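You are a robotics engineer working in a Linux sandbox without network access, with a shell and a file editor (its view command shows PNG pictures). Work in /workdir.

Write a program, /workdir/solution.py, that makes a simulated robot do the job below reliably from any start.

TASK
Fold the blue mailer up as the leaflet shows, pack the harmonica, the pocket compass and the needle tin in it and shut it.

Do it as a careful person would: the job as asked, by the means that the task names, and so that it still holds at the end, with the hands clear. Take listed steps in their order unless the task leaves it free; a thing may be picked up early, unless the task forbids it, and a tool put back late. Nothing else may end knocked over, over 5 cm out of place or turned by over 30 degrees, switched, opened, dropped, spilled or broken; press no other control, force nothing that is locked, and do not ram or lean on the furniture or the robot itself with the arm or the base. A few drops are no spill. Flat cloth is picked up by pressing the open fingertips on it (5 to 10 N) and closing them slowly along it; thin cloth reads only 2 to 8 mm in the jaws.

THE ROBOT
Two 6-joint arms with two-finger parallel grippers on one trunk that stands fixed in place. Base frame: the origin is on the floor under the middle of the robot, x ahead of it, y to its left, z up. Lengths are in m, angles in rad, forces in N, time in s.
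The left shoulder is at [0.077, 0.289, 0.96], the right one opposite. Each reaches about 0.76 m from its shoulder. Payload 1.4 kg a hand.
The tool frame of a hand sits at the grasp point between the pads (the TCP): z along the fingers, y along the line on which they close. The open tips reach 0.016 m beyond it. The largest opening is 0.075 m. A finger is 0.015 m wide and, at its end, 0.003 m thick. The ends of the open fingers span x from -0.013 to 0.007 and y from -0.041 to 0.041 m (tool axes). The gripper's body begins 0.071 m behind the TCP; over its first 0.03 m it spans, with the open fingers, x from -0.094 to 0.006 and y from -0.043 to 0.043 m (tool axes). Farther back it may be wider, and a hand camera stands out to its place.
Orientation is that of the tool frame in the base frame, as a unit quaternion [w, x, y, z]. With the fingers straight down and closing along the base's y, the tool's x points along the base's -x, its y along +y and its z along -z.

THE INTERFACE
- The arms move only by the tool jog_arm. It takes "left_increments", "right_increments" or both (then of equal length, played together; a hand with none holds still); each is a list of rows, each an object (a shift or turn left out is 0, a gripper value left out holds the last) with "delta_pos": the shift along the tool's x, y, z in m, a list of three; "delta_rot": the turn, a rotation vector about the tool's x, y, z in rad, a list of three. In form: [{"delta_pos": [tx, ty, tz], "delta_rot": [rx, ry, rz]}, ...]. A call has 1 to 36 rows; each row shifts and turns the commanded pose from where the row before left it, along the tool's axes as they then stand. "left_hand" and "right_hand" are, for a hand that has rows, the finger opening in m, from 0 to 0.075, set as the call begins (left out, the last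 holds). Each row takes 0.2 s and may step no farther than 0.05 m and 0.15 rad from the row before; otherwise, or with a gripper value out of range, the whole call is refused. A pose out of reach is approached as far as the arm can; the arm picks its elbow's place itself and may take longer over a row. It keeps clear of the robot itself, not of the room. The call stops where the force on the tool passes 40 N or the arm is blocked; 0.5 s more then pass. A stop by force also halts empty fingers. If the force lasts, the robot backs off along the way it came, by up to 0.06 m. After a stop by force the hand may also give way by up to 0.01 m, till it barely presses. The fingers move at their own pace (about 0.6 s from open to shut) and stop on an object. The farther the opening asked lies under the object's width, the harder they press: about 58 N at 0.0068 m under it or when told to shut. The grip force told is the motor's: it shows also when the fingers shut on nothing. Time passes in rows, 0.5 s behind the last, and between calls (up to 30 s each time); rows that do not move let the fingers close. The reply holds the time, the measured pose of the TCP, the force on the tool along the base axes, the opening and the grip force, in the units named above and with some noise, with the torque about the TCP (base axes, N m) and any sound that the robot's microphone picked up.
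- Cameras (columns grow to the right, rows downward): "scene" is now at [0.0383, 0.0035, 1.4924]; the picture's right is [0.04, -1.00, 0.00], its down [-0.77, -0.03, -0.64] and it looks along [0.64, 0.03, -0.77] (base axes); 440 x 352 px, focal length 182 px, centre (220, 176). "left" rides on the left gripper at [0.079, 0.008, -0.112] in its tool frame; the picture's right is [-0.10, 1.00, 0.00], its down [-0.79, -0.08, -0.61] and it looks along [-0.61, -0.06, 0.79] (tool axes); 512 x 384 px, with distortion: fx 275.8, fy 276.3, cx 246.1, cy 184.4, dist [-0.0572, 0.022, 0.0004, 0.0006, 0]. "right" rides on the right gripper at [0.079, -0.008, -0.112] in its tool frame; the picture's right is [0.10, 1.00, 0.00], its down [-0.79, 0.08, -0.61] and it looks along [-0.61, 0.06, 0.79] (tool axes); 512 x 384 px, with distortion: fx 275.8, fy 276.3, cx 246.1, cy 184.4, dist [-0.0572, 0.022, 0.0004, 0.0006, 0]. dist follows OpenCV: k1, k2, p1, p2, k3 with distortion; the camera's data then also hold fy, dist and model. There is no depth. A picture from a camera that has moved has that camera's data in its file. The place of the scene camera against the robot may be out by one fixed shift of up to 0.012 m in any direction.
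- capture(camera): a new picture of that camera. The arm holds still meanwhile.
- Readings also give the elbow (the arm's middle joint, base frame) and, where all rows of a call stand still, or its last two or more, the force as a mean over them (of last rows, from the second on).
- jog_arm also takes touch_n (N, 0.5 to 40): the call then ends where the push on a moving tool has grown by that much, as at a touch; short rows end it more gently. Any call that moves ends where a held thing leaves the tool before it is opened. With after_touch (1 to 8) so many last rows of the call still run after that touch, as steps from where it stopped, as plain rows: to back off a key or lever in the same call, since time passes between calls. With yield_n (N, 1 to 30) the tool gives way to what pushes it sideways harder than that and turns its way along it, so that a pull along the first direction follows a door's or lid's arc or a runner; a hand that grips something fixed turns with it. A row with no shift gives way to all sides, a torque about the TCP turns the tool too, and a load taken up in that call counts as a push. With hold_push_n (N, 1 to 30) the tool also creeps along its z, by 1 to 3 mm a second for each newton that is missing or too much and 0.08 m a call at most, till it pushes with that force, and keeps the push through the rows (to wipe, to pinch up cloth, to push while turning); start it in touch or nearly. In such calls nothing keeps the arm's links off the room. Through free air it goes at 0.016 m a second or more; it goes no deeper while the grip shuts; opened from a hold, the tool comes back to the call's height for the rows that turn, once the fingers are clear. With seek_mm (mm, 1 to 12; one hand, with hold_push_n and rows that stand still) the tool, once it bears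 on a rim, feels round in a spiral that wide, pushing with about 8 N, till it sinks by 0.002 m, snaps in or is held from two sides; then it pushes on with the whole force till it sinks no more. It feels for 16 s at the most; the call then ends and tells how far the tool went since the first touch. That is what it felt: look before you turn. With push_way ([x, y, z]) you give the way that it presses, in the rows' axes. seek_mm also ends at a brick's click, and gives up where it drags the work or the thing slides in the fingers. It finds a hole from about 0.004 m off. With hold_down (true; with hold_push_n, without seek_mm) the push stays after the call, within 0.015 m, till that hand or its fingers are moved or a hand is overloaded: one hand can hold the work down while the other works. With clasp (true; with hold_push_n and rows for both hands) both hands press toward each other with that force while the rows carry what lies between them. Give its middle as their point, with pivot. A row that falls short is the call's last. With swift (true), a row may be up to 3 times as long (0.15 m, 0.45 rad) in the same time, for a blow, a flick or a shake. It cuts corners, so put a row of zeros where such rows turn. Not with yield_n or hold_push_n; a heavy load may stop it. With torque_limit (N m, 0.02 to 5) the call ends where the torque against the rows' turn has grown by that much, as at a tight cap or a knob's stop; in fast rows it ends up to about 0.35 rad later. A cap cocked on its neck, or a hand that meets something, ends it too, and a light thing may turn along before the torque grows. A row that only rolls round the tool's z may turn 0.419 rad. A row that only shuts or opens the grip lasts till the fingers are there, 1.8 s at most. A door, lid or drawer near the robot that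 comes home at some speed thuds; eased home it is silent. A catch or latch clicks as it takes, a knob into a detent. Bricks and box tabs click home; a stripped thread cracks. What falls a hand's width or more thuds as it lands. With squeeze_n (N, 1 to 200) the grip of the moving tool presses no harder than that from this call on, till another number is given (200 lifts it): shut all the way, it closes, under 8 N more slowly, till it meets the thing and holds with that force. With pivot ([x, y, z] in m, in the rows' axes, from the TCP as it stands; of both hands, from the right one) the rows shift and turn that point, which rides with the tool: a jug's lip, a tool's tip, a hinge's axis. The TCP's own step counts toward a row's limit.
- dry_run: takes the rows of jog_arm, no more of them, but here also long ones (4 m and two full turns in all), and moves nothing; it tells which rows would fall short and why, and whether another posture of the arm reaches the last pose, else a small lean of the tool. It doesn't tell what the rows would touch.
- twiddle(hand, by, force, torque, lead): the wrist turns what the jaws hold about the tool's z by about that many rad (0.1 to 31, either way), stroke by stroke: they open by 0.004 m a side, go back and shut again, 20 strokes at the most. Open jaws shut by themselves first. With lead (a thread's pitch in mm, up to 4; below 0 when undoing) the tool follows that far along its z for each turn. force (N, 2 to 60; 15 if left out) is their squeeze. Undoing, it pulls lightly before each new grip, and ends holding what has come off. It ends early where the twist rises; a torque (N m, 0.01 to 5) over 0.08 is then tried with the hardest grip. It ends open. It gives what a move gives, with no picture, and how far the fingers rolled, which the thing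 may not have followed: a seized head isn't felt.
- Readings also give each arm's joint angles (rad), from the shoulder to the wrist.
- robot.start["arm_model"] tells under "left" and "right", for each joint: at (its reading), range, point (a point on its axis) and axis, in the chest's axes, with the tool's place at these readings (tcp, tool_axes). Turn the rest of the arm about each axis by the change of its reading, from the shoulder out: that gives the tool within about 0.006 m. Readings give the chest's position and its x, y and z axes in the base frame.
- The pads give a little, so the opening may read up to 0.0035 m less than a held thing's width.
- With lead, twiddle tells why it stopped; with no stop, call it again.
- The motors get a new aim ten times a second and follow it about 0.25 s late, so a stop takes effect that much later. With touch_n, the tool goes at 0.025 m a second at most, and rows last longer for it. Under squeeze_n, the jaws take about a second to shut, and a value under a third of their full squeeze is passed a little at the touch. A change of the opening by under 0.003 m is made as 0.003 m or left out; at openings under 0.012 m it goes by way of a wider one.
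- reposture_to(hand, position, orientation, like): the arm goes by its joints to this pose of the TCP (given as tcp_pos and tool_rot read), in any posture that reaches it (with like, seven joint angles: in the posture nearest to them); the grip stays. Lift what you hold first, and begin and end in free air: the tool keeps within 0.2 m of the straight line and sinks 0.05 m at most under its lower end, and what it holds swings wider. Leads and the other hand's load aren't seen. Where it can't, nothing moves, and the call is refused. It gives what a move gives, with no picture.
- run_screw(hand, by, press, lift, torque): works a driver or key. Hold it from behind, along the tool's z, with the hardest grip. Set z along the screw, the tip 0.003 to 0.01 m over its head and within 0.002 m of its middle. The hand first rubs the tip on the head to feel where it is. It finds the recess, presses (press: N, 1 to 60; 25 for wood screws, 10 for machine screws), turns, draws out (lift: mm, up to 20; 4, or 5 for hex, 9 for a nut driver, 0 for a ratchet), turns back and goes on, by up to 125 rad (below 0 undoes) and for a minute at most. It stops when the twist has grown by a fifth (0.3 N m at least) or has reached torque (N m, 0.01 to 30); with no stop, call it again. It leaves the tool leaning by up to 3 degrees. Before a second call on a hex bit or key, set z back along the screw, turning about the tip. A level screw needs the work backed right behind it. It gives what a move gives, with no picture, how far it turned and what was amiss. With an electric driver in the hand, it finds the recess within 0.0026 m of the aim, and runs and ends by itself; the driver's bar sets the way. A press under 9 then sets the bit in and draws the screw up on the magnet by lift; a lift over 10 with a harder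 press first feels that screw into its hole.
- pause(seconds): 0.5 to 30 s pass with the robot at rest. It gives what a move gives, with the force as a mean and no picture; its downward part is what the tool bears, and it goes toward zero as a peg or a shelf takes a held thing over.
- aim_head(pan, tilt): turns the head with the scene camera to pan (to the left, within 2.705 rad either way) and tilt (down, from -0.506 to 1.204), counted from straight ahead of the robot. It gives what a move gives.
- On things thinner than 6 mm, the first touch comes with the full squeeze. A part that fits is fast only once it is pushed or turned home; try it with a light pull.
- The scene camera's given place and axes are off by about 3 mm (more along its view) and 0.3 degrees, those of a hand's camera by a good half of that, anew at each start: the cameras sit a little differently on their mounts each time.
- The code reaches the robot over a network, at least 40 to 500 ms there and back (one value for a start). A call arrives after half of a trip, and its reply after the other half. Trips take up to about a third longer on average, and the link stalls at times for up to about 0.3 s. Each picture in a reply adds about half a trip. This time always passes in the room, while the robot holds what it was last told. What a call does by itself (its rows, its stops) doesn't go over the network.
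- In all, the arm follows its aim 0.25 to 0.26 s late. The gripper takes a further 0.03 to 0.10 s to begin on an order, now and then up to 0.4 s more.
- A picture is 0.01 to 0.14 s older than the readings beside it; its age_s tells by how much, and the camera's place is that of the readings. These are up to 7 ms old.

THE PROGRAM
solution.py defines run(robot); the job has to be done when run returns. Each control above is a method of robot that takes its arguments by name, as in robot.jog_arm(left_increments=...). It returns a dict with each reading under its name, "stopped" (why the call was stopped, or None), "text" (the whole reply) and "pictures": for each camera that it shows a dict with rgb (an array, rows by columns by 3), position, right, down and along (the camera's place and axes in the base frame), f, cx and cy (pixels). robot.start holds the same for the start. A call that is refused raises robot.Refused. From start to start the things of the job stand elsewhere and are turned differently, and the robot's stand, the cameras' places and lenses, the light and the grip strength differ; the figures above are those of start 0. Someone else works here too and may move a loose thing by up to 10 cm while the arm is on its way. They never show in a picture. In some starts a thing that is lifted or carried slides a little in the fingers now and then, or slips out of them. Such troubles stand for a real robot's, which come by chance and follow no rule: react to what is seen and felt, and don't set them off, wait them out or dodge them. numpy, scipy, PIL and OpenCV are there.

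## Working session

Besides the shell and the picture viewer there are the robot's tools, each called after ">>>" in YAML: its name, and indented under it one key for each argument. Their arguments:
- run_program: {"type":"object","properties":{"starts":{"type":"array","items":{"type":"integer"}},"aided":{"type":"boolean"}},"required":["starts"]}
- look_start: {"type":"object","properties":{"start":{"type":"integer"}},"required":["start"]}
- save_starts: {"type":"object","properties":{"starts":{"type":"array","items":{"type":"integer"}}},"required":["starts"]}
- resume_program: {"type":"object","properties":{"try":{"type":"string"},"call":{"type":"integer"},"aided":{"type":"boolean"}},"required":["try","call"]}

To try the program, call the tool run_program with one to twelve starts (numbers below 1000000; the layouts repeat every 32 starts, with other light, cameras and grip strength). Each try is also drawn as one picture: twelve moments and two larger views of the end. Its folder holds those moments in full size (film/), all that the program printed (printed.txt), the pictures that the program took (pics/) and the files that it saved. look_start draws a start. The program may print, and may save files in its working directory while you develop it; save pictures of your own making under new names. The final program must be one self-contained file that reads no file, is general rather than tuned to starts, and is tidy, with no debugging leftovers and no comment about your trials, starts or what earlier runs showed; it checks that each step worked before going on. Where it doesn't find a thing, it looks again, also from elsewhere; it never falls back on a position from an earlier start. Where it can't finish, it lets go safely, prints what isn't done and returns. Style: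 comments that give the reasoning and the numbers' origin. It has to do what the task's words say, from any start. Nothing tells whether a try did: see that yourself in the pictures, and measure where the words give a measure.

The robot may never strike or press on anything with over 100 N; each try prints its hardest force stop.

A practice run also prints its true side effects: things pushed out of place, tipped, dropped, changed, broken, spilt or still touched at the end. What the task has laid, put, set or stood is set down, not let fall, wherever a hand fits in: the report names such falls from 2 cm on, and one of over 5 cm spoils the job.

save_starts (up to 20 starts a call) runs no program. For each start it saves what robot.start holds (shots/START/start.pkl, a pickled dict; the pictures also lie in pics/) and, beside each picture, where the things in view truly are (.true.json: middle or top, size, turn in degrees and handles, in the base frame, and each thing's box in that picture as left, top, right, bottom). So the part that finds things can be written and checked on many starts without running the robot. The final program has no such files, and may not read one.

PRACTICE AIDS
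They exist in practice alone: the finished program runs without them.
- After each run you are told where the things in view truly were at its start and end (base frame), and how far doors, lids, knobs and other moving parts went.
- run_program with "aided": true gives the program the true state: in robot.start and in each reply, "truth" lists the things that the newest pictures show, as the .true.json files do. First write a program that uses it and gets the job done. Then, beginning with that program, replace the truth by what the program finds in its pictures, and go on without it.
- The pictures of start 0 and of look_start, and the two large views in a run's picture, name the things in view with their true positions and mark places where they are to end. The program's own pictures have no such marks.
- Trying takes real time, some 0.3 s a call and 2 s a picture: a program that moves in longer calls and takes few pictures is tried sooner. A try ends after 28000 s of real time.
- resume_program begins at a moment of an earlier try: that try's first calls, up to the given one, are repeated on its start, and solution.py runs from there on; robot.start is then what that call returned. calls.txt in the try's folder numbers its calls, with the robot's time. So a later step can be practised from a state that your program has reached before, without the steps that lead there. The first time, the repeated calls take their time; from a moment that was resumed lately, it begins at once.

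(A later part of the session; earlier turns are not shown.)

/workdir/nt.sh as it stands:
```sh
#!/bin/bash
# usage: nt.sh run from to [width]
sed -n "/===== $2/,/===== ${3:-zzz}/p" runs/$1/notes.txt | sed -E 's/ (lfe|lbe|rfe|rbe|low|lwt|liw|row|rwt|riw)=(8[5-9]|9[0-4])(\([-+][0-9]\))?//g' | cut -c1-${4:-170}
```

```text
truly, at the start (base frame, m): blue mailer middle [0.376, 0.114, 0.741], turned -56.0 degrees; harmonica middle [0.458, -0.251, 0.748], turned -102.0 degrees; blue mailer inside top [0.379, 0.116, 0.743], turned -56.0 degrees; pocket compass middle [0.449, -0.14, 0.748], turned -20.0 degrees; needle tin middle [0.356, 0.363, 0.748], turned -154.0 degrees; copper shield can middle [0.355, -0.47, 0.773], turned -90.0 degrees; copper shield can middle [0.355, -0.56, 0.773], turned -90.0 degrees; silvered amplifier tube middle [0.477, -0.482, 0.79], turned -90.0 degrees; amber detector tube middle [0.477, -0.548, 0.79], turned -90.0 degrees; blue mailer left front ear middle [0.248, 0.157, 0.741], turned to -0.0 degrees (shut 90.0, open 0.0); blue mailer left outer wall middle [0.308, 0.213, 0.741], turned to -0.0 degrees (shut 90.0, open 0.0); silvered amplifier tube middle [0.543, -0.515, 0.79], turned -90.0 degrees; silvered amplifier tube middle [0.543, -0.449, 0.79], turned -90.0 degrees; blue mailer left wall top middle [0.288, 0.242, 0.741], turned to -0.0 degrees (shut 90.0, open 0.0); tube holder middle [0.51, -0.515, 0.748], turned -90.0 degrees; blue mailer front wall middle [0.307, 0.067, 0.741], turned to 0.0 degrees (shut 90.0, open 0.0)
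truly, at the end (base frame, m): blue mailer middle [0.403, 0.022, 0.741], turned -98.0 degrees; pocket compass middle [0.382, -0.001, 0.751], turned -46.0 degrees; needle tin middle [0.394, 0.05, 0.751], turned 172.0 degrees; copper shield can middle [0.355, -0.47, 0.773], turned -90.0 degrees; silvered amplifier tube middle [0.477, -0.482, 0.79], turned -90.0 degrees; blue mailer left wall top middle [0.415, 0.106, 0.804], turned to 92.9 degrees (shut 90.0, open 0.0); blue mailer left lid wing middle [0.409, 0.095, 0.813], turned to 98.6 degrees (shut 90.0, open 0.0); copper shield can middle [0.355, -0.56, 0.773], turned -90.0 degrees; blue mailer left front ear middle [0.386, 0.11, 0.771], turned to 89.5 degrees (shut 90.0, open 0.0); blue mailer left outer wall middle [0.415, 0.11, 0.773], turned to 89.6 degrees (shut 90.0, open 0.0); blue mailer left inner wall middle [0.414, 0.103, 0.774], turned to 86.5 degrees (shut 90.0, open 0.0); blue mailer tuck flap middle [0.343, 0.031, 0.856], turned to 42.6 degrees (shut 90.0, open 0.0); silvered amplifier tube middle [0.543, -0.449, 0.79], turned -90.0 degrees; blue mailer right wall top middle [0.39, -0.062, 0.804], turned to 91.6 degrees (shut 90.0, open 0.0); blue mailer right lid wing middle [0.389, -0.049, 0.814], turned to 102.9 degrees (shut 90.0, open 0.0); amber detector tube middle [0.477, -0.548, 0.79], turned -90.0 degrees
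truly, parts that move: blue mailer left front ear turns from 90 (shut) to 0 (open) degrees: -0 at the start, -27.9 to 147.9 on the way, 89.5 at the end; blue mailer left outer wall turns from 90 (shut) to 0 (open) degrees: -0 at the start, -0 to 90.4 on the way, 89.6 at the end; blue mailer left wall top turns from 90 (shut) to 0 (open) degrees: -0 at the start, -0 to 99.5 on the way, 92.9 at the end; blue mailer front wall turns from 90 (shut) to 0 (open) degrees: 0 at the start, 0 to 147 on the way, 90.7 at the end; blue mailer left inner wall turns from 90 (shut) to 0 (open) degrees: -0 at the start, -0.1 to 111.7 on the way, 86.5 at the end; blue mailer left back ear turns from 90 (shut) to 0 (open) degrees: 0 at the start, -27.9 to 144.7 on the way, 89.4 at the end; blue mailer left lid wing turns from 90 (shut) to 0 (open) degrees: 0 at the start, -0.1 to 167.6 on the way, 98.6 at the end; blue mailer back wall turns from 90 (shut) to 0 (open) degrees: -0 at the start, -0.1 to 147.1 on the way, 91.1 at the end
1323 trouble: the tuck flap does not pass the front wall @ close_lid:1959<shut:2109
1415 trouble: the tuck flap does not pass the front wall @ close_lid:1959<shut:2109
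1516 trouble: the tuck flap does not pass the front wall @ close_lid:1959<shut:2109
1615 trouble: the tuck flap does not pass the front wall @ close_lid:1959<shut:2109
TROUBLE the tuck flap does not pass the front wall @ insist:2166<steps:2224

start 90: the program ran to its end; ended at 1447 s after 1144 calls; force stops 1, the hardest at 40 N; side effects: none; picture: runs/084_start90/film.png
truly, at the start (base frame, m): blue mailer middle [0.319, -0.001, 0.741], turned -107.0 degrees; harmonica middle [0.417, -0.311, 0.748], turned -56.0 degrees; blue mailer inside top [0.323, -0.002, 0.743], turned -107.0 degrees; pocket compass middle [0.513, -0.225, 0.748], turned 54.0 degrees; needle tin middle [0.251, 0.203, 0.748], turned -41.0 degrees; blue mailer front wall middle [0.24, 0.024, 0.741], turned to 0.0 degrees (shut 90.0, open 0.0); blue mailer left front ear middle [0.273, 0.126, 0.741], turned to -0.0 degrees (shut 90.0, open 0.0); copper shield can middle [0.305, -0.62, 0.773], turned -90.0 degrees; blue mailer left outer wall middle [0.355, 0.114, 0.741], turned to -0.0 degrees (shut 90.0, open 0.0); blue mailer right front ear middle [0.209, -0.079, 0.741], turned to -0.0 degrees (shut 90.0, open 0.0); blue mailer left wall top middle [0.365, 0.147, 0.741], turned to -0.0 degrees (shut 90.0, open 0.0); blue mailer back wall middle [0.398, -0.025, 0.741], turned to -0.0 degrees (shut 90.0, open 0.0); blue mailer right outer wall middle [0.283, -0.115, 0.741], turned to -0.0 degrees (shut 90.0, open 0.0); blue mailer left back ear middle [0.429, 0.078, 0.741], turned to 0.0 degrees (shut 90.0, open 0.0); blue mailer left inner wall middle [0.375, 0.18, 0.741], turned to -0.0 degrees (shut 90.0, open 0.0); blue mailer right wall top middle [0.273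, -0.148, 0.741], turned to -0.0 degrees (shut 90.0, open 0.0)
truly, at the end (base frame, m): blue mailer middle [0.434, 0.037, 0.741], turned -56.0 degrees; harmonica middle [0.42, -0.473, 0.748], turned -24.0 degrees; blue mailer inside top [0.437, 0.039, 0.743], turned -56.0 degrees; pocket compass middle [0.574, -0.301, 0.748], turned 45.0 degrees; needle tin middle [0.347, 0.397, 0.748], turned 18.0 degrees; blue mailer left lid wing middle [0.434, 0.158, 0.853], turned to -0.2 degrees (shut 90.0, open 0.0); blue mailer left inner wall middle [0.328, 0.194, 0.742], turned to 0.4 degrees (shut 90.0, open 0.0); blue mailer left wall top middle [0.347, 0.165, 0.742], turned to 0.4 degrees (shut 90.0, open 0.0); blue mailer left back ear middle [0.409, 0.131, 0.773], turned to 73.2 degrees (shut 90.0, open 0.0); blue mailer left outer wall middle [0.367, 0.137, 0.742], turned to 0.0 degrees (shut 90.0, open 0.0); blue mailer left front ear middle [0.364, 0.092, 0.77], turned to 91.6 degrees (shut 90.0, open 0.0); blue mailer tuck flap middle [0.498, 0.08, 0.929], turned to 18.6 degrees (shut 90.0, open 0.0); blue mailer lid middle [0.49, 0.075, 0.853], turned to -9.1 degrees (shut 90.0, open 0.0); copper shield can middle [0.305, -0.62, 0.773], turned -90.0 degrees; blue mailer right inner wall middle [0.501, -0.063, 0.827], turned to 11.2 degrees (shut 90.0, open 0.0); blue mailer back wall middle [0.479, 0.067, 0.773], turned to 85.6 degrees (shut 90.0, open 0.0)
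truly, parts that move: blue mailer front wall turns from 90 (shut) to 0 (open) degrees: 0 at the start, 0 to 158.1 on the way, 92.7 at the end; blue mailer left front ear turns from 90 (shut) to 0 (open) degrees: -0 at the start, -68.5 to 156 on the way, 91.6 at the end; blue mailer left outer wall turns from 90 (shut) to 0 (open) degrees: -0 at the start, -0 to 2.2 on the way, 0 at the end; blue mailer right front ear turns from 90 (shut) to 0 (open) degrees: -0 at the start, -68.5 to 155.2 on the way, 90.3 at the end; blue mailer left wall top turns from 90 (shut) to 0 (open) degrees: -0 at the start, -0 to 0.9 on the way, 0.4 at the end; blue mailer back wall turns from 90 (shut) to 0 (open) degrees: -0 at the start, -0.1 to 147 on the way, 85.6 at the end; blue mailer right outer wall turns from 90 (shut) to 0 (open) degrees: -0 at the start, -0.1 to 90.4 on the way, 61.7 at the end; blue mailer left back ear turns from 90 (shut) to 0 (open) degrees: 0 at the start, -27.9 to 145.6 on the way, 73.2 at the end
878 trouble: stopped in row 2 (right hand): the arm was blocked; the commanded pose is now the measured one @ follow:383<seat:1890<<genexpr>:1875<roll
966 trouble: stopped in row 2 (right hand): the arm was blocked; the commanded pose is now the measured one @ follow:383<rest:392<rest:2264<seat:1891<
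1050 trouble: stopped in row 2 (right hand): the arm was blocked; the commanded pose is now the measured one @ follow:383<seat:1890<<genexpr>:1875<rol
1135 trouble: stopped in row 2 (right hand): the arm was blocked; the commanded pose is now the measured one @ follow:383<seat:1890<<genexpr>:1875<rol
TROUBLE stopped in row 2 (right hand): the arm was blocked; the commanded pose is now the measured one @ insist:2166<steps:2224

start 78: the program ran to its end; ended at 2189 s after 1691 calls; force stops 0; side effects: none; picture: runs/084_start78/film.png
truly, at the start (base frame, m): blue mailer middle [0.486, 0.125, 0.741], turned -118.0 degrees; harmonica middle [0.476, -0.245, 0.748], turned -156.0 degrees; blue mailer inside top [0.49, 0.123, 0.743], turned -118.0 degrees; pocket compass middle [0.612, -0.134, 0.748], turned 122.0 degrees; needle tin middle [0.476, 0.37, 0.748], turned -9.0 degrees; blue mailer front wall middle [0.413, 0.164, 0.741], turned to 0.0 degrees (shut 90.0, open 0.0); blue mailer left front ear middle [0.465, 0.258, 0.741], turned to -0.0 degrees (shut 90.0, open 0.0); blue mailer right front ear middle [0.364, 0.068, 0.741], turned to -0.0 degrees (shut 90.0, open 0.0); blue mailer right inner wall middle [0.397, -0.042, 0.741], turned to -0.0 degrees (shut 90.0, open 0.0); blue mailer right wall top middle [0.413, -0.012, 0.741], turned to -0.0 degrees (shut 90.0, open 0.0); blue mailer left outer wall middle [0.542, 0.231, 0.741], turned to -0.0 degrees (shut 90.0, open 0.0); blue mailer right outer wall middle [0.43, 0.019, 0.741], turned to -0.0 degrees (shut 90.0, open 0.0); blue mailer left wall top middle [0.559, 0.262, 0.741], turned to -0.0 degrees (shut 90.0, open 0.0); blue mailer left inner wall middle [0.575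, 0.292, 0.741], turned to -0.0 degrees (shut 90.0, open 0.0); blue mailer back wall middle [0.559, 0.086, 0.741], turned to -0.0 degrees (shut 90.0, open 0.0); blue mailer left back ear middle [0.609, 0.182, 0.741], turned to 0.0 degrees (shut 90.0, open 0.0)
truly, at the end (base frame, m): blue mailer middle [0.366, 0.051, 0.741], turned -75.0 degrees; harmonica middle [0.397, 0.072, 0.751], turned -74.0 degrees; pocket compass middle [0.371, 0.018, 0.751], turned 140.0 degrees; needle tin middle [0.357, 0.074, 0.751], turned 16.0 degrees; blue mailer left wall top middle [0.343, 0.133, 0.804], turned to 91.6 degrees (shut 90.0, open 0.0); blue mailer left lid wing middle [0.343, 0.12, 0.814], turned to 100.2 degrees (shut 90.0, open 0.0); blue mailer left outer wall middle [0.343, 0.136, 0.773], turned to 89.6 degrees (shut 90.0, open 0.0); blue mailer left inner wall middle [0.344, 0.129, 0.774], turned to 87.8 degrees (shut 90.0, open 0.0); blue mailer left front ear middle [0.316, 0.126, 0.771], turned to 89.5 degrees (shut 90.0, open 0.0); blue mailer lid middle [0.375, 0.053, 0.833], turned to 54.4 degrees (shut 90.0, open 0.0); blue mailer tuck flap middle [0.309, 0.035, 0.856], turned to 44.6 degrees (shut 90.0, open 0.0); blue mailer back wall middle [0.415, 0.064, 0.773], turned to 91.0 degrees (shut 90.0, open 0.0); copper shield can middle [0.455, -0.57, 0.773], turned -90.0 degrees; blue mailer front wall middle [0.317, 0.037, 0.773], turned to 90.7 degrees (shut 90.0, open 0.0); blue mailer right wall top middle [0.388, -0.031, 0.804], turned to 91.3 degrees (shut 90.0, open 0.0); blue mailer right lid wing middle [0.382, -0.019, 0.814], turned to 102.8 degrees (shut 90.0, open 0.0)
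truly, parts that move: blue mailer front wall turns from 90 (shut) to 0 (open) degrees: 0 at the start, 0 to 141.4 on the way, 90.7 at the end; blue mailer left front ear turns from 90 (shut) to 0 (open) degrees: -0 at the start, -13.4 to 146.1 on the way, 89.5 at the end; blue mailer right front ear turns from 90 (shut) to 0 (open) degrees: -0 at the start, -13.4 to 148.1 on the way, 89.4 at the end; blue mailer right inner wall turns from 90 (shut) to 0 (open) degrees: -0 at the start, -0.1 to 112.4 on the way, 88.1 at the end; blue mailer right wall top turns from 90 (shut) to 0 (open) degrees: -0 at the start, -0.1 to 98.8 on the way, 91.3 at the end; blue mailer left outer wall turns from 90 (shut) to 0 (open) degrees: -0 at the start, -0.7 to 90.4 on the way, 89.6 at the end; blue mailer right outer wall turns from 90 (shut) to 0 (open) degrees: -0 at the start, -0 to 90.4 on the way, 89.6 at the end; blue mailer left wall top turns from 90 (shut) to 0 (open) degrees: -0 at the start, -0 to 98.8 on the way, 91.6 at the end
1377 trouble: the tuck flap does not pass the front wall @ close_lid:1959<shut:2109
1480 trouble: the tuck flap does not pass the front wall @ close_lid:1959<shut:2109
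1582 trouble: the tuck flap does not pass the front wall @ close_lid:1959<shut:2109
1682 trouble: the tuck flap does not pass the front wall @ close_lid:1959<shut:2109
TROUBLE the tuck flap does not pass the front wall @ insist:2166<steps:2224

start 71: the program ran to its end; ended at 2444 s after 1479 calls; force stops 0; side effects: none; picture: runs/084_start71/film.png
truly, at the start (base frame, m): blue mailer middle [0.348, -0.014, 0.741], turned -104.0 degrees; harmonica middle [0.426, -0.325, 0.748], turned 121.0 degrees; blue mailer inside top [0.352, -0.015, 0.743], turned -104.0 degrees; pocket compass middle [0.546, -0.238, 0.748], turned -8.0 degrees; needle tin middle [0.523, 0.148, 0.748], turned 46.0 degrees; blue mailer left front ear middle [0.296, 0.11, 0.741], turned to -0.0 degrees (shut 90.0, open 0.0); blue mailer front wall middle [0.268, 0.006, 0.741], turned to 0.0 degrees (shut 90.0, open 0.0); blue mailer left outer wall middle [0.378, 0.102, 0.741], turned to -0.0 degrees (shut 90.0, open 0.0); blue mailer left wall top middle [0.387, 0.136, 0.741], turned to -0.0 degrees (shut 90.0, open 0.0); blue mailer right inner wall middle [0.302, -0.197, 0.741], turned to -0.0 degrees (shut 90.0, open 0.0); blue mailer right wall top middle [0.31, -0.165, 0.741], turned to -0.0 degrees (shut 90.0, open 0.0); blue mailer left inner wall middle [0.395, 0.168, 0.741], turned to -0.0 degrees (shut 90.0, open 0.0); blue mailer right outer wall middle [0.319, -0.131, 0.741], turned to -0.0 degrees (shut 90.0, open 0.0); blue mailer right front ear middle [0.243, -0.098, 0.741], turned to -0.0 degrees (shut 90.0, open 0.0); blue mailer left back ear middle [0.454, 0.069, 0.741], turned to 0.0 degrees (shut 90.0, open 0.0); blue mailer right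 back ear middle [0.401, -0.139, 0.741], turned to 0.0 degrees (shut 90.0, open 0.0)
truly, at the end (base frame, m): blue mailer left wall top middle [0.406, 0.134, 0.804], turned to 93.1 degrees (shut 90.0, open 0.0); blue mailer left outer wall middle [0.406, 0.138, 0.773], turned to 89.6 degrees (shut 90.0, open 0.0); blue mailer left inner wall middle [0.406, 0.131, 0.773], turned to 86.2 degrees (shut 90.0, open 0.0); blue mailer left lid wing middle [0.407, 0.124, 0.779], turned to 95.3 degrees (shut 90.0, open 0.0); blue mailer lid middle [0.408, 0.049, 0.802], turned to 91.5 degrees (shut 90.0, open 0.0); blue mailer front wall middle [0.356, 0.048, 0.773], turned to 89.2 degrees (shut 90.0, open 0.0); copper shield can middle [0.355, -0.62, 0.773], turned -90.0 degrees; blue mailer right wall top middle [0.41, -0.036, 0.804], turned to 93.0 degrees (shut 90.0, open 0.0); blue mailer right outer wall middle [0.41, -0.039, 0.773], turned to 89.6 degrees (shut 90.0, open 0.0); blue mailer back wall middle [0.458, 0.05, 0.773], turned to 91.2 degrees (shut 90.0, open 0.0); blue mailer right inner wall middle [0.41, -0.032, 0.773], turned to 86.3 degrees (shut 90.0, open 0.0); blue mailer right lid wing middle [0.411, -0.026, 0.779], turned to 95.3 degrees (shut 90.0, open 0.0); silvered amplifier tube middle [0.477, -0.632, 0.79], turned -90.0 degrees; silvered amplifier tube middle [0.543, -0.599, 0.79], turned -90.0 degrees; copper shield can middle [0.355, -0.71, 0.773], turned -90.0 degrees; amber detector tube middle [0.477, -0.698, 0.79], turned -90.0 degrees
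truly, parts that move: blue mailer left front ear turns from 90 (shut) to 0 (open) degrees: -0 at the start, -24.7 to 148.1 on the way, 89.4 at the end; blue mailer front wall turns from 90 (shut) to 0 (open) degrees: 0 at the start, 0 to 145.4 on the way, 89.2 at the end; blue mailer left outer wall turns from 90 (shut) to 0 (open) degrees: -0 at the start, -0 to 90.4 on the way, 89.6 at the end; blue mailer left wall top turns from 90 (shut) to 0 (open) degrees: -0 at the start, -0 to 99.7 on the way, 93.1 at the end; blue mailer right inner wall turns from 90 (shut) to 0 (open) degrees: -0 at the start, -0 to 111.1 on the way, 86.3 at the end; blue mailer right wall top turns from 90 (shut) to 0 (open) degrees: -0 at the start, -0.2 to 99.4 on the way, 93 at the end; blue mailer left inner wall turns from 90 (shut) to 0 (open) degrees: -0 at the start, -0.1 to 109.9 on the way, 86.2 at the end; blue mailer right outer wall turns from 90 (shut) to 0 (open) degrees: -0 at the start, -0 to 90.4 on the way, 89.6 at the end
1140 trouble: stopped in row 13 (left hand): the held thing left the tool; the commanded pose is now the measured one @ follow:383<travel:1112<pack:14
all steps done

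start 74: the program ran to its end; ended at 1735 s after 1383 calls; force stops 0; side effects: none; picture: runs/084_start74/film.png
truly, at the start (base frame, m): blue mailer middle [0.415, 0.092, 0.741], turned -70.0 degrees; harmonica middle [0.272, -0.144, 0.748], turned -65.0 degrees; blue mailer inside top [0.419, 0.093, 0.743], turned -70.0 degrees; pocket compass middle [0.431, -0.195, 0.748], turned -89.0 degrees; needle tin middle [0.492, 0.34, 0.748], turned -174.0 degrees; blue mailer left outer wall middle [0.374, 0.205, 0.741], turned to -0.0 degrees (shut 90.0, open 0.0); blue mailer left front ear middle [0.301, 0.165, 0.741], turned to -0.0 degrees (shut 90.0, open 0.0); blue mailer left wall top middle [0.362, 0.237, 0.741], turned to -0.0 degrees (shut 90.0, open 0.0); blue mailer left inner wall middle [0.351, 0.269, 0.741], turned to -0.0 degrees (shut 90.0, open 0.0); blue mailer front wall middle [0.337, 0.064, 0.741], turned to 0.0 degrees (shut 90.0, open 0.0); blue mailer left back ear middle [0.455, 0.221, 0.741], turned to 0.0 degrees (shut 90.0, open 0.0); blue mailer back wall middle [0.493, 0.12, 0.741], turned to -0.0 degrees (shut 90.0, open 0.0); blue mailer left lid wing middle [0.535, 0.242, 0.741], turned to 0.0 degrees (shut 90.0, open 0.0); blue mailer right front ear middle [0.375, -0.037, 0.741], turned to -0.0 degrees (shut 90.0, open 0.0); blue mailer lid middle [0.569, 0.148, 0.741], turned to -0.0 degrees (shut 90.0, open 0.0); blue mailer right outer wall middle [0.456, -0.021, 0.741], turned to -0.0 degrees (shut 90.0, open 0.0)
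truly, at the end (base frame, m): copper shield can middle [0.355, -0.52, 0.773], turned -90.0 degrees; blue mailer left wall top middle [0.419, 0.133, 0.804], turned to 91.1 degrees (shut 90.0, open 0.0); blue mailer left outer wall middle [0.419, 0.136, 0.773], turned to 89.6 degrees (shut 90.0, open 0.0); blue mailer left inner wall middle [0.419, 0.129, 0.774], turned to 88.2 degrees (shut 90.0, open 0.0); blue mailer left lid wing middle [0.42, 0.122, 0.779], turned to 98.5 degrees (shut 90.0, open 0.0); silvered amplifier tube middle [0.477, -0.532, 0.79], turned -90.0 degrees; copper shield can middle [0.355, -0.61, 0.773], turned -90.0 degrees; silvered amplifier tube middle [0.543, -0.499, 0.79], turned -90.0 degrees; blue mailer lid middle [0.419, 0.048, 0.802], turned to 91.5 degrees (shut 90.0, open 0.0); blue mailer front wall middle [0.366, 0.048, 0.773], turned to 89.2 degrees (shut 90.0, open 0.0); blue mailer right wall top middle [0.418, -0.037, 0.804], turned to 92.4 degrees (shut 90.0, open 0.0); amber detector tube middle [0.477, -0.598, 0.79], turned -90.0 degrees; blue mailer right outer wall middle [0.418, -0.041, 0.773], turned to 89.6 degrees (shut 90.0, open 0.0); blue mailer right inner wall middle [0.418, -0.033, 0.774], turned to 86.9 degrees (shut 90.0, open 0.0); silvered amplifier tube middle [0.543, -0.565, 0.79], turned -90.0 degrees; blue mailer back wall middle [0.469, 0.048, 0.773], turned to 91.2 degrees (shut 90.0, open 0.0)
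truly, parts that move: blue mailer left outer wall turns from 90 (shut) to 0 (open) degrees: -0 at the start, -0 to 90.4 on the way, 89.6 at the end; blue mailer left front ear turns from 90 (shut) to 0 (open) degrees: -0 at the start, -23.6 to 146.7 on the way, 89.4 at the end; blue mailer left wall top turns from 90 (shut) to 0 (open) degrees: -0 at the start, -0.1 to 99.7 on the way, 91.1 at the end; blue mailer left inner wall turns from 90 (shut) to 0 (open) degrees: -0 at the start, -0.1 to 110.3 on the way, 88.2 at the end; blue mailer front wall turns from 90 (shut) to 0 (open) degrees: 0 at the start, 0 to 145 on the way, 89.2 at the end; blue mailer left back ear turns from 90 (shut) to 0 (open) degrees: 0 at the start, -30 to 142.2 on the way, 89.5 at the end; blue mailer back wall turns from 90 (shut) to 0 (open) degrees: -0 at the start, -0 to 147.5 on the way, 91.2 at the end; blue mailer left lid wing turns from 90 (shut) to 0 (open) degrees: 0 at the start, 0 to 164.8 on the way, 98.5 at the end
all steps done

start 81: the program ran to its end; ended at 2246 s after 1559 calls; force stops 0; side effects: none; picture: runs/084_start81/film.png
truly, at the start (base frame, m): blue mailer middle [0.385, 0.02, 0.741], turned -74.0 degrees; harmonica middle [0.52, -0.406, 0.748], turned -142.0 degrees; blue mailer inside top [0.389, 0.021, 0.743], turned -74.0 degrees; pocket compass middle [0.562, -0.167, 0.748], turned 180.0 degrees; needle tin middle [0.43, 0.261, 0.748], turned -25.0 degrees; blue mailer left front ear middle [0.278, 0.101, 0.741], turned to -0.0 degrees (shut 90.0, open 0.0); blue mailer left outer wall middle [0.353, 0.135, 0.741], turned to -0.0 degrees (shut 90.0, open 0.0); blue mailer left wall top middle [0.344, 0.169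, 0.741], turned to -0.0 degrees (shut 90.0, open 0.0); blue mailer left inner wall middle [0.335, 0.202, 0.741], turned to -0.0 degrees (shut 90.0, open 0.0); blue mailer front wall middle [0.306, -0.003, 0.741], turned to 0.0 degrees (shut 90.0, open 0.0); blue mailer left back ear middle [0.435, 0.145, 0.741], turned to 0.0 degrees (shut 90.0, open 0.0); blue mailer back wall middle [0.465, 0.042, 0.741], turned to -0.0 degrees (shut 90.0, open 0.0); blue mailer right front ear middle [0.336, -0.106, 0.741], turned to -0.0 degrees (shut 90.0, open 0.0); blue mailer left lid wing middle [0.517, 0.16, 0.741], turned to 0.0 degrees (shut 90.0, open 0.0); blue mailer right wall top middle [0.427, -0.129, 0.741], turned to -0.0 degrees (shut 90.0, open 0.0); blue mailer right outer wall middle [0.418, -0.096, 0.741], turned to -0.0 degrees (shut 90.0, open 0.0)
truly, at the end (base frame, m): blue mailer left wall top middle [0.425, 0.135, 0.804], turned to 91.4 degrees (shut 90.0, open 0.0); blue mailer left outer wall middle [0.425, 0.139, 0.773], turned to 89.6 degrees (shut 90.0, open 0.0); blue mailer left inner wall middle [0.425, 0.131, 0.774], turned to 88.0 degrees (shut 90.0, open 0.0); blue mailer left lid wing middle [0.427, 0.122, 0.78], turned to 103.0 degrees (shut 90.0, open 0.0); copper shield can middle [0.405, -0.57, 0.773], turned -90.0 degrees; blue mailer lid middle [0.427, 0.05, 0.802], turned to 91.5 degrees (shut 90.0, open 0.0); blue mailer front wall middle [0.374, 0.049, 0.773], turned to 89.2 degrees (shut 90.0, open 0.0); blue mailer right wall top middle [0.428, -0.035, 0.804], turned to 91.4 degrees (shut 90.0, open 0.0); blue mailer right outer wall middle [0.428, -0.039, 0.773], turned to 89.6 degrees (shut 90.0, open 0.0); blue mailer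 back wall middle [0.477, 0.051, 0.773], turned to 91.2 degrees (shut 90.0, open 0.0); blue mailer right inner wall middle [0.428, -0.031, 0.774], turned to 88.0 degrees (shut 90.0, open 0.0); silvered amplifier tube middle [0.527, -0.582, 0.79], turned -90.0 degrees; blue mailer right lid wing middle [0.429, -0.022, 0.78], turned to 101.5 degrees (shut 90.0, open 0.0); copper shield can middle [0.405, -0.66, 0.773], turned -90.0 degrees; silvered amplifier tube middle [0.593, -0.549, 0.79], turned -90.0 degrees; amber detector tube middle [0.527, -0.648, 0.79], turned -90.0 degrees
truly, parts that move: blue mailer left front ear turns from 90 (shut) to 0 (open) degrees: -0 at the start, -28.4 to 148.6 on the way, 89.4 at the end; blue mailer left outer wall turns from 90 (shut) to 0 (open) degrees: -0 at the start, -0 to 90.4 on the way, 89.6 at the end; blue mailer left wall top turns from 90 (shut) to 0 (open) degrees: -0 at the start, -0 to 99.7 on the way, 91.4 at the end; blue mailer left inner wall turns from 90 (shut) to 0 (open) degrees: -0 at the start, -0.1 to 109.6 on the way, 88 at the end; blue mailer front wall turns from 90 (shut) to 0 (open) degrees: 0 at the start, 0 to 147.2 on the way, 89.2 at the end; blue mailer left back ear turns from 90 (shut) to 0 (open) degrees: 0 at the start, -26.1 to 147.1 on the way, 89.5 at the end; blue mailer back wall turns from 90 (shut) to 0 (open) degrees: -0 at the start, -0 to 145.8 on the way, 91.2 at the end; blue mailer right front ear turns from 90 (shut) to 0 (open) degrees: -0 at the start, -28.4 to 149.9 on the way, 89.4 at the end
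960 trouble: an arm could not follow its path @ send:347<follow:374<rest:392<rest:2264<let_go:1138<fold_side:2062
1106 trouble: stopped in row 5 (right hand): the held thing left the tool; the commanded pose is now the measured one @ follow:383<travel:1112<pack:14
all steps done

start 85: the program ran to its end; ended at 1997 s after 1453 calls; force stops 0; side effects: none; picture: runs/084_start85/film.png
truly, at the start (base frame, m): blue mailer middle [0.371, -0.004, 0.741], turned -118.0 degrees; harmonica middle [0.414, -0.341, 0.748], turned 87.0 degrees; blue mailer inside top [0.375, -0.005, 0.743], turned -118.0 degrees; pocket compass middle [0.494, -0.255, 0.748], turned 155.0 degrees; needle tin middle [0.316, 0.22, 0.748], turned -66.0 degrees; blue mailer left front ear middle [0.349, 0.13, 0.741], turned to -0.0 degrees (shut 90.0, open 0.0); blue mailer front wall middle [0.298, 0.035, 0.741], turned to 0.0 degrees (shut 90.0, open 0.0); blue mailer left outer wall middle [0.427, 0.103, 0.741], turned to -0.0 degrees (shut 90.0, open 0.0); blue mailer left wall top middle [0.443, 0.134, 0.741], turned to -0.0 degrees (shut 90.0, open 0.0); blue mailer right inner wall middle [0.283, -0.171, 0.741], turned to -0.0 degrees (shut 90.0, open 0.0); blue mailer right lid wing middle [0.47, -0.168, 0.741], turned to 0.0 degrees (shut 90.0, open 0.0); blue mailer right back ear middle [0.393, -0.137, 0.741], turned to 0.0 degrees (shut 90.0, open 0.0); blue mailer left inner wall middle [0.459, 0.164, 0.741], turned to -0.0 degrees (shut 90.0, open 0.0); blue mailer right wall top middle [0.299, -0.141, 0.741], turned to -0.0 degrees (shut 90.0, open 0.0); blue mailer right front ear middle [0.249, -0.061, 0.741], turned to -0.0 degrees (shut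 90.0, open 0.0); blue mailer left back ear middle [0.493, 0.054, 0.741], turned to 0.0 degrees (shut 90.0, open 0.0)
truly, at the end (base frame, m): blue mailer left wall top middle [0.396, 0.135, 0.804], turned to 91.1 degrees (shut 90.0, open 0.0); blue mailer left outer wall middle [0.396, 0.139, 0.773], turned to 89.6 degrees (shut 90.0, open 0.0); blue mailer left inner wall middle [0.396, 0.131, 0.774], turned to 88.3 degrees (shut 90.0, open 0.0); blue mailer left lid wing middle [0.398, 0.123, 0.78], turned to 100.7 degrees (shut 90.0, open 0.0); blue mailer lid middle [0.396, 0.05, 0.802], turned to 91.5 degrees (shut 90.0, open 0.0); blue mailer front wall middle [0.344, 0.05, 0.773], turned to 89.2 degrees (shut 90.0, open 0.0); blue mailer tuck flap middle [0.347, 0.05, 0.772], turned to 88.1 degrees (shut 90.0, open 0.0); copper shield can middle [0.355, -0.62, 0.773], turned -90.0 degrees; blue mailer right wall top middle [0.396, -0.035, 0.804], turned to 91.9 degrees (shut 90.0, open 0.0); blue mailer right outer wall middle [0.396, -0.038, 0.773], turned to 89.6 degrees (shut 90.0, open 0.0); blue mailer back wall middle [0.447, 0.05, 0.773], turned to 91.2 degrees (shut 90.0, open 0.0); blue mailer right inner wall middle [0.396, -0.031, 0.774], turned to 87.5 degrees (shut 90.0, open 0.0); blue mailer right lid wing middle [0.397, -0.022, 0.78], turned to 103.0 degrees (shut 90.0, open 0.0); silvered amplifier tube middle [0.477, -0.632, 0.79], turned -90.0 degrees; silvered amplifier tube middle [0.543, -0.599, 0.79], turned -90.0 degrees; copper shield can middle [0.355, -0.71, 0.773], turned -90.0 degrees
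truly, parts that move: blue mailer left front ear turns from 90 (shut) to 0 (open) degrees: -0 at the start, -33.1 to 145.7 on the way, 89.4 at the end; blue mailer front wall turns from 90 (shut) to 0 (open) degrees: 0 at the start, 0 to 148.2 on the way, 89.2 at the end; blue mailer left outer wall turns from 90 (shut) to 0 (open) degrees: -0 at the start, -0 to 90.4 on the way, 89.6 at the end; blue mailer left wall top turns from 90 (shut) to 0 (open) degrees: -0 at the start, -0 to 99.7 on the way, 91.1 at the end; blue mailer right inner wall turns from 90 (shut) to 0 (open) degrees: -0 at the start, -0 to 111.2 on the way, 87.5 at the end; blue mailer right lid wing turns from 90 (shut) to 0 (open) degrees: 0 at the start, 0 to 172 on the way, 103 at the end; blue mailer right back ear turns from 90 (shut) to 0 (open) degrees: 0 at the start, -26.4 to 138.2 on the way, 89.4 at the end; blue mailer left inner wall turns from 90 (shut) to 0 (open) degrees: -0 at the start, -0.1 to 110.9 on the way, 88.3 at the end
1335 trouble: the tuck flap does not pass the front wall @ close_lid:1959<shut:2109
all steps done
```

```bash
cd /workdir; for s in 63; do echo "#### $s"; ./nt.sh 084_start$s tuck zzz 190 | head -110; done
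```

```text
#### 63
1171 ===== tuck
1178 M pinch<pinch_tuck err 4 -2 -0.4 (prior 3 -3 -0.5) fw=90 bw=90 l=-9(+3) tf=18(-3) llw=101(+10) rlw=103(+3) misfit 0.11
1187    pinch tuck flap left 2.0
1194 M back_up<fold_tuck err 3 -2 -0.1 (prior -3 2 1.0) fw=90 bw=90 l=-7(+6) tf=20(-9) llw=101(+10) rlw=103(+15) misfit 0.04
1201   w 0 fw=90 bw=90 l=-14 tf=90 llw=101 rlw=103 box [-6.  3.] 0.0 | at [ 50  36 165] push [ 0.  0. -4.] lag [ 2 -1  2]
1210 M check<fold_tuck err 1 -1 -0.3 (prior 6 -1 -0.1) fw=90 bw=90 l=-8 tf=52(+90) llw=101(+8) rlw=103(+7) misfit 0.05
1210 == checkpoint tuck t None
1210 ===== shut
1216 M back_up<shut err 2 -1 -0.2 (prior 1 -1 -0.3) fw=90 bw=90 l=-8 tf=52(+90) llw=101(+8) rlw=103(+5) misfit 0.02
1226 M close_lid<shut err 3 -3 -0.2 (prior 2 -1 0.8) fw=90 bw=90 l=-9 tf=49(+94) llw=101 rlw=103(+5) misfit 0.10
1231   w 0 fw=90 bw=90 l=-10 tf=46 llw=101 rlw=102 box [-3.  3.] 0.0 | at [ 27   9 136] push [-0.6 -0.   0.7] lag [ 4 -1  3]
1233   w 2 fw=90 bw=90 l=-10 tf=46 llw=101 rlw=102 box [-3.  3.] 0.0 | at [ 25   8 146] push [-0.6  0.   2.3] lag [ 3  0 -2]
1235   w 4 fw=90 bw=90 l=-10 tf=46 llw=101 rlw=102 box [-3.  3.] 0.0 | at [ 23   8 149] push [-0.4  0.   2.5] lag [2 0 0]
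1237   w 6 fw=90 bw=90 l=-10 tf=46 llw=101 rlw=102 box [-3.  3.] 0.0 | at [ 22   5 162] push [-0.2  0.   3.3] lag [-2  3 -9]
1239   w 8 fw=90 bw=90 l=-10 tf=46 llw=101 rlw=102 box [-3.  3.] 0.0 | at [ 20   6 163] push [-0.1 -0.   2. ] lag [-2  2 -4]
1241   w 10 fw=90 bw=90 l=-10 tf=46 llw=101 rlw=102 box [-3.  3.] 0.0 | at [ 19   5 168] push [-0.1 -0.   2.7] lag [-1  3 -4]
1243   w 12 fw=90 bw=90 l=-10 tf=46 llw=101 rlw=102 box [-3.  3.] 0.0 | at [ 22   3 176] push [ 0.2 -0.   3.7] lag [-4  5 -6]
1245   w 14 fw=90 bw=90 l=-10 tf=46 llw=101 rlw=102 box [-3.  3.] 0.0 | at [ 12   6 167] push [-0.7  0.   2.6] lag [ 2  2 -5]
1247   w 16 fw=90 bw=90 l=-8 tf=46 llw=101 rlw=102 box [-3.  3.] 0.0 | at [ 12   5 163] push [-0.8  0.   1.5] lag [-1  3 -8]
1249   w 18 fw=90 bw=90 l=-9 tf=46 llw=101 rlw=102 box [-3.  3.] 0.0 | at [ 13   5 161] push [-1.  -0.   0.9] lag [ -3   3 -11]
1251   w 40 fw=90 bw=90 l=-11 tf=46 llw=101 rlw=102 box [-9.  5.] 0.0 | at [ 32   6 151] push [ 2.2 -0.  -3.8] lag [-18   2  -7]
1253   w 0 fw=90 bw=91 l=-3 tf=49 llw=101 rlw=102 box [-12.   6.] 0.0 | at [  6  13 125] push [ 0.4  0.  -4.7] lag [ 0 -5 15]
1255   w 2 fw=90 bw=91 l=-4 tf=49 llw=101 rlw=102 box [-14.   6.] 4.0 | at [ -6  10 132] push [-0.9  0.  -0.5] lag [ 5 -2  3]
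1257   w 4 fw=90 bw=91 l=-3 tf=50 llw=100 rlw=102 box [-32.   7.] 1.0 | at [-12   8 128] push [-0.8  0.  -0.1] lag [4 0 2]
1259   w 6 fw=90 bw=91 l=-0 tf=53 llw=100 rlw=102 box [-33.   7.] 0.0 | at [-14   7 125] push [-0.5 -0.   0.1] lag [-1  1 -2]
1261   w 8 fw=90 bw=91 l=5 tf=54 llw=100 rlw=102 box [-33.   7.] 0.0 | at [-20   7 117] push [-0.4 -0.  -0.4] lag [-1  1 -2]
1263   w 10 fw=90 bw=91 l=9 tf=56 llw=100 rlw=102 box [-33.   7.] 0.0 | at [-24   7 111] push [-0.2  0.  -0.9] lag [-2  1 -3]
1265   w 12 fw=90 bw=91 l=12 tf=54 llw=100 rlw=102 box [-27.   3.] 0.0 | at [-20   6 113] push [ 0.1 -0.  -1.7] lag [ -9   2 -14]
1267   w 14 fw=90 bw=91 l=16 tf=60 llw=100 rlw=102 box [-27.   3.] 0.0 | at [-22   8 102] push [ 1.1  0.  -4.6] lag [-10   0 -11]
1269   w 16 fw=90 bw=91 l=17 tf=62 llw=100 rlw=102 box [-27.   2.] 0.0 | at [-21   9 100] push [ 1.5 -0.  -6.5] lag [-12  -1 -15]
1271   w 18 fw=90 bw=91 l=21 tf=61 llw=100 rlw=102 box [-27.   2.] 1.0 | at [-26   8  96] push [ 0.1 -0.  -8.3] lag [-10   0 -17]
1273   w 20 fw=90 bw=90 l=50 tf=50 llw=100 rlw=102 box [-25.   2.] 14.0 | at [-25   8  83] push [-0.6  0.  -8.3] lag [-12   0 -11]
1275   w 22 fw=90 bw=90 l=56 tf=49 llw=100 rlw=102 box [-24.   2.] 17.0 | at [-24   9  77] push [-1.7 -0.  -8.4] lag [-13  -1 -11]
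1277   w 24 fw=90 bw=89 l=61 tf=49 llw=100 rlw=102 box [-24.   2.] 17.0 | at [-24   9  74] push [-2.1  0.  -8.7] lag [-14  -1 -13]
1279   w 26 fw=90 bw=89 l=61 tf=49 llw=100 rlw=102 box [-24.   2.] 17.0 | at [-23   9  74] push [-2.1  0.  -8.7] lag [-14  -1 -13]
1281   w 0 fw=90 bw=89 l=61 tf=49 llw=100 rlw=102 box [-24.   2.] 17.0 | at [-23   9  73] push [-2.1  0.  -8.7] lag [-14  -1 -13]
1283   w 0 fw=90 bw=89 l=61 tf=49 llw=100 rlw=102 box [-23.   2.] 17.0 | at [-23   9  73] push [-2.1  0.  -8.7] lag [-14  -1 -13]
1285   w 0 fw=90 bw=89 l=61 tf=49 llw=100 rlw=102 box [-23.   2.] 17.0 | at [-23   8  73] push [-2.1  0.  -8.7] lag [-14   0 -13]
1287   w 0 fw=90 bw=89 l=61 tf=49 llw=100 rlw=102 box [-23.   2.] 17.0 | at [-23   8  73] push [-2.1  0.  -8.7] lag [-14   0 -13]
1289   w 0 fw=90 bw=89 l=61 tf=49 llw=100 rlw=102 box [-23.   2.] 17.0 | at [-23   8  73] push [-2.1  0.  -8.7] lag [-14   0 -13]
1289 1289 trouble: the tuck flap does not pass the front wall @ close_lid:1959<shut:2109
1301 M insist err -0 0 -0.5 (prior 14 -1 -0.2) fw=90 bw=89 l=28 tf=47(+73) llw=100(+10) rlw=102(+6) misfit 0.13
1307 M back_up<shut err 1 -1 -0.3 (prior -0 0 -0.5) fw=90 bw=89 l=28 tf=47(+73) llw=100(+9) rlw=102(+6) misfit 0.05
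1317 M close_lid<shut err 2 -2 -1.1 (prior 1 -1 -0.3) fw=90 bw=89 l=32 tf=50(+70) llw=100(+6) rlw=102(+9) misfit 0.03
1324   w 0 fw=90 bw=89 l=58 tf=55 llw=100 rlw=102 box [4. 3.] 0.0 | at [-31   8 117] push [-0.7  0.   0.6] lag [ 4  0 -1]
1326   w 2 fw=90 bw=90 l=56 tf=55 llw=100 rlw=102 box [4. 3.] 0.0 | at [-29   8 122] push [-1.   0.   0.7] lag [-3  0 -2]
1328   w 4 fw=90 bw=90 l=53 tf=53 llw=100 rlw=102 box [4. 3.] 0.0 | at [-31   8 124] push [-1.7 -0.   0.9] lag [-5  0 -1]
1330   w 6 fw=90 bw=90 l=49 tf=53 llw=100 rlw=102 box [4. 3.] 0.0 | at [-38  11 128] push [-2.6 -0.   2. ] lag [-1 -3  0]
1332   w 8 fw=90 bw=90 l=45 tf=54 llw=100 rlw=102 box [4. 3.] 0.0 | at [-33  12 133] push [-2.3  0.   1.6] lag [ 4 -4  2]
1334   w 10 fw=90 bw=90 l=40 tf=53 llw=100 rlw=102 box [4. 3.] 0.0 | at [-20  10 141] push [-1.5  0.   1.6] lag [ 1 -2  0]
1336   w 12 fw=90 bw=90 l=37 tf=53 llw=100 rlw=102 box [4. 3.] 0.0 | at [ -8   9 146] push [-1.1  0.   1.1] lag [ 1 -1  0]
1338   w 14 fw=90 bw=90 l=36 tf=52 llw=100 rlw=102 box [4. 3.] 0.0 | at [  6   8 145] push [-0.8 -0.   0.7] lag [-3  0  4]
1340   w 16 fw=90 bw=90 l=36 tf=52 llw=100 rlw=102 box [4. 3.] 0.0 | at [ 15   5 150] push [-1.1 -0.   1.8] lag [-6  3  0]
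1342   w 40 fw=90 bw=90 l=36 tf=52 llw=100 rlw=102 box [4. 3.] 0.0 | at [ 43   8 138] push [ 2.2  0.  -3.8] lag [-29   0   5]
1344   w 0 fw=90 bw=90 l=36 tf=52 llw=100 rlw=102 box [4. 3.] 0.0 | at [ 11  13 135] push [-2.2 -0.  -0.6] lag [-5 -5  5]
1346   w 2 fw=90 bw=91 l=44 tf=52 llw=100 rlw=102 box [-0.  2.] 0.0 | at [ -9  13 131] push [-4.  -0.   0.3] lag [ 7 -5  4]
1348   w 4 fw=90 bw=91 l=47 tf=52 llw=100 rlw=102 box [-1.  2.] 0.0 | at [-13  11 128] push [-3.7  0.   0.7] lag [ 4 -3  2]
1350   w 6 fw=90 bw=91 l=51 tf=52 llw=100 rlw=102 box [-1.  2.] 0.0 | at [-17  11 122] push [-3.4 -0.   0.5] lag [ 2 -3  1]
1352   w 8 fw=90 bw=91 l=56 tf=52 llw=100 rlw=102 box [-1.  2.] 0.0 | at [-21  10 115] push [-3.2 -0.   0.2] lag [ 0 -2  0]
1354   w 10 fw=90 bw=91 l=61 tf=52 llw=100 rlw=102 box [-1.  2.] 0.0 | at [-25   9 109] push [-3.3 -0.  -0. ] lag [-1 -1 -1]
1356   w 12 fw=90 bw=91 l=67 tf=52 llw=100 rlw=102 box [-1.  2.] 0.0 | at [-29   9  99] push [-3.4  0.  -0.4] lag [-1 -1  0]
1358   w 14 fw=90 bw=91 l=73 tf=52 llw=100 rlw=102 box [-1.  2.] 0.0 | at [-33   9  92] push [-3.5  0.  -0.7] lag [ 0 -1  0]
1360   w 16 fw=90 bw=91 l=77 tf=52 llw=100 rlw=102 box [-1.  2.] 0.0 | at [-35   9  86] push [-3.4 -0.  -0.9] lag [ 0 -1  1]
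1362   w 18 fw=90 bw=91 l=80 tf=52 llw=100 rlw=102 box [-1.  2.] 0.0 | at [-36   9  81] push [-3.3  0.  -1.1] lag [ 0 -1 -1]
1364   w 20 fw=90 bw=91 l=86 tf=44 llw=100 rlw=102 box [-1.  2.] 0.0 | at [-38   9  72] push [-3.   0.  -1.8] lag [ 1 -1  2]
1366   w 22 fw=91 bw=90 l=87 tf=36 llw=100 rlw=102 box [-1.  2.] 0.0 | at [-37   9  71] push [-2.8 -0.  -1.5] lag [-1 -1 -3]
1368   w 24 fw=91 bw=90 l=88 tf=34 llw=100 rlw=102 box [-1.  2.] 0.0 | at [-31   6  70] push [-1.9 -0.  -2.9] lag [-7  2 -9]
1370   w 26 fw=91 bw=90 l=88 tf=33 llw=100 rlw=102 box [-1.  2.] 0.0 | at [-30   6  70] push [-1.5  0.  -4.6] lag [-7  2 -9]
1372   w 0 fw=91 bw=90 l=88 tf=32 llw=100 rlw=102 box [-1.  2.] 0.0 | at [-30   6  69] push [-1.6  0.  -6. ] lag [-7  2 -9]
1374   w 0 fw=91 bw=90 l=88 tf=30 llw=100 rlw=102 box [-1.  2.] 0.0 | at [-30   6  69] push [-1.6  0.  -7.5] lag [-7  2 -8]
1376   w 0 fw=91 bw=90 l=88 tf=28 llw=100 rlw=102 box [-1.  2.] 0.0 | at [-30   6  68] push [-2.1 -0.  -8.7] lag [-7  2 -8]
1378   w 0 fw=91 bw=90 l=88 tf=28 llw=100 rlw=102 box [-1.  2.] 0.0 | at [-30   7  68] push [-2.1 -0.  -8.7] lag [-7  1 -8]
1380   w 0 fw=91 bw=90 l=88 tf=28 llw=100 rlw=102 box [-0.  2.] 0.0 | at [-30   7  68] push [-2.1 -0.  -8.7] lag [-7  1 -8]
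1380 1380 trouble: the tuck flap does not pass the front wall @ close_lid:1959<shut:2109
1392 M insist err 1 -1 0.2 (prior 3 -3 -0.1) fw=91 bw=91 l=54 tf=42(+35) llw=100(+9) rlw=102(+12) misfit 0.07
1398 M back_up<shut err -0 -4 0.3 (prior 1 -1 0.2) fw=91 bw=91 l=54 tf=42(+26) llw=100(+9) rlw=102(+14) misfit 0.03
1408 M close_lid<shut err -1 -3 0.1 (prior -0 -4 0.3) fw=91 bw=91 l=54 tf=42(+3) llw=100(+10) rlw=102(+18) misfit 0.01
1414 M close_lid<shut err -0 -3 0.0 (prior -1 -3 0.1) fw=91 bw=91 l=54 tf=42 llw=100(+11) rlw=102(+20) misfit 0.01
1421   w 0 fw=91 bw=91 l=57 tf=47 llw=100 rlw=102 box [-0.  3.] 0.0 | at [-69   9 110] push [ 0.3 -0.  -0.9] lag [ 2 -1  1]
1423   w 2 fw=91 bw=91 l=60 tf=49 llw=100 rlw=102 box [-0.  3.] 0.0 | at [-67   9 104] push [ 1.   0.  -1.4] lag [ 1 -1  1]
1425   w 4 fw=91 bw=91 l=62 tf=53 llw=100 rlw=102 box [-0.  3.] 0.0 | at [-63   9  99] push [ 1.5 -0.  -1.5] lag [-2 -1  0]
1427   w 6 fw=91 bw=91 l=66 tf=54 llw=100 rlw=102 box [-0.  3.] 0.0 | at [-62   9  93] push [ 1.5  0.  -1.2] lag [ 0 -1  1]
1429   w 8 fw=91 bw=91 l=69 tf=54 llw=100 rlw=102 box [-0.  3.] 0.0 | at [-60   9  88] push [ 1.5  0.  -0.7] lag [ 1 -1  0]
1431   w 10 fw=91 bw=91 l=73 tf=54 llw=100 rlw=102 box [-0.  3.] 0.0 | at [-58  10  84] push [ 1.7 -0.  -0.5] lag [ 2 -2  0]
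1433   w 12 fw=91 bw=91 l=69 tf=55 llw=100 rlw=102 box [1. 2.] 0.0 | at [-50   7  95] push [ 1.9  0.  -0.9] lag [-1  1  1]
1435   w 14 fw=91 bw=90 l=63 tf=54 llw=100 rlw=102 box [1. 2.] 0.0 | at [-41   7 107] push [ 1.6 -0.  -0.5] lag [-4  1  1]
1437   w 16 fw=91 bw=90 l=57 tf=52 llw=100 rlw=102 box [1. 2.] 0.0 | at [-32   6 119] push [ 1.2  0.  -0. ] lag [-5  2 -1]
1439   w 18 fw=91 bw=90 l=54 tf=52 llw=100 rlw=102 box [1. 2.] 0.0 | at [-22   7 129] push [ 0.6 -0.  -0. ] lag [-7  1  0]
1441   w 20 fw=91 bw=90 l=54 tf=52 llw=100 rlw=102 box [1. 2.] 0.0 | at [-17   8 137] push [-0.1  0.   0.2] lag [-1  0  0]
1443   w 22 fw=91 bw=90 l=54 tf=52 llw=100 rlw=102 box [1. 2.] 0.0 | at [ -6   9 143] push [-0.2 -0.   0.1] lag [-2 -1  0]
1445   w 24 fw=91 bw=90 l=54 tf=52 llw=100 rlw=102 box [1. 2.] 0.0 | at [  4   9 149] push [-0.3 -0.   0.3] lag [ 0 -1  0]
1447   w 26 fw=91 bw=90 l=54 tf=52 llw=100 rlw=102 box [1. 2.] 0.0 | at [  9   9 150] push [-0.4 -0.   0.3] lag [ 1 -1  0]
1449   w 40 fw=91 bw=90 l=54 tf=52 llw=100 rlw=102 box [1. 2.] 0.0 | at [ 25  15 136] push [ 2.2  0.  -3.8] lag [-11  -7   7]
1451   w 0 fw=91 bw=90 l=54 tf=52 llw=100 rlw=102 box [1. 2.] 0.0 | at [  7  16 137] push [ 0.1  0.  -1.2] lag [ 0 -8  4]
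1453   w 2 fw=91 bw=90 l=54 tf=52 llw=100 rlw=102 box [1. 2.] 0.0 | at [ -9  16 132] push [-0.7  0.  -0.2] lag [ 7 -8  3]
1455   w 4 fw=91 bw=90 l=54 tf=52 llw=100 rlw=102 box [1. 2.] 0.0 | at [-10  14 128] push [-0.3  0.   0.4] lag [ 2 -6  1]
1457   w 6 fw=91 bw=90 l=54 tf=52 llw=100 rlw=102 box [1. 2.] 0.0 | at [-17  13 122] push [-0.3 -0.   0.5] lag [ 2 -5  1]
1459   w 8 fw=91 bw=90 l=56 tf=52 llw=100 rlw=102 box [1. 2.] 0.0 | at [-19  12 117] push [-0.1 -0.   0.6] lag [-1 -4 -1]
1461   w 10 fw=91 bw=90 l=63 tf=52 llw=100 rlw=102 box [1. 2.] 0.0 | at [-24  13 109] push [-0.2 -0.   0.2] lag [-1 -5 -1]
1463   w 12 fw=91 bw=90 l=68 tf=52 llw=100 rlw=102 box [1. 2.] 0.0 | at [-29  13 101] push [-0.3  0.   0.1] lag [-1 -5 -1]
1465   w 14 fw=91 bw=91 l=72 tf=52 llw=100 rlw=102 box [1. 2.] 0.0 | at [-31  13  95] push [-0.3  0.  -0.1] lag [-2 -5 -3]
1467   w 16 fw=91 bw=91 l=77 tf=52 llw=100 rlw=102 box [1. 2.] 0.0 | at [-33  13  87] push [-0.  -0.  -0.9] lag [-1 -5 -1]
1469   w 18 fw=90 bw=91 l=81 tf=52 llw=100 rlw=102 box [1. 2.] 0.0 | at [-34  13  81] push [ 0.  -0.  -1.1] lag [-1 -5 -1]
1471   w 20 fw=91 bw=91 l=86 tf=49 llw=100 rlw=102 box [1. 2.] 0.0 | at [-36  13  73] push [ 0.1  0.  -1.3] lag [ 0 -5  1]
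1473   w 22 fw=91 bw=91 l=87 tf=41 llw=100 rlw=102 box [1. 2.] 0.0 | at [-35  12  71] push [-0.5 -0.  -0.6] lag [-2 -4 -3]
1475   w 24 fw=91 bw=91 l=87 tf=39 llw=100 rlw=102 box [1. 2.] 0.0 | at [-32  10  71] push [ 0.2  0.  -1.7] lag [-5 -2 -9]
1477   w 26 fw=91 bw=91 l=87 tf=37 llw=100 rlw=102 box [1. 2.] 0.0 | at [-30  11  70] push [ 1.9  0.  -4.8] lag [-6 -3 -9]
1479   w 0 fw=91 bw=90 l=88 tf=32 llw=100 rlw=102 box [1. 2.] 0.0 | at [-30  11  69] push [ 2.7 -0.  -7.1] lag [-7 -3 -9]
1481   w 0 fw=91 bw=90 l=88 tf=30 llw=100 rlw=102 box [1. 2.] 0.0 | at [-30  11  69] push [ 1.8  0.  -8.1] lag [-6 -3 -8]
1483   w 0 fw=91 bw=90 l=88 tf=30 llw=100 rlw=102 box [1. 2.] 0.0 | at [-31  10  69] push [ 0.8  0.  -8.3] lag [-6 -2 -8]
```

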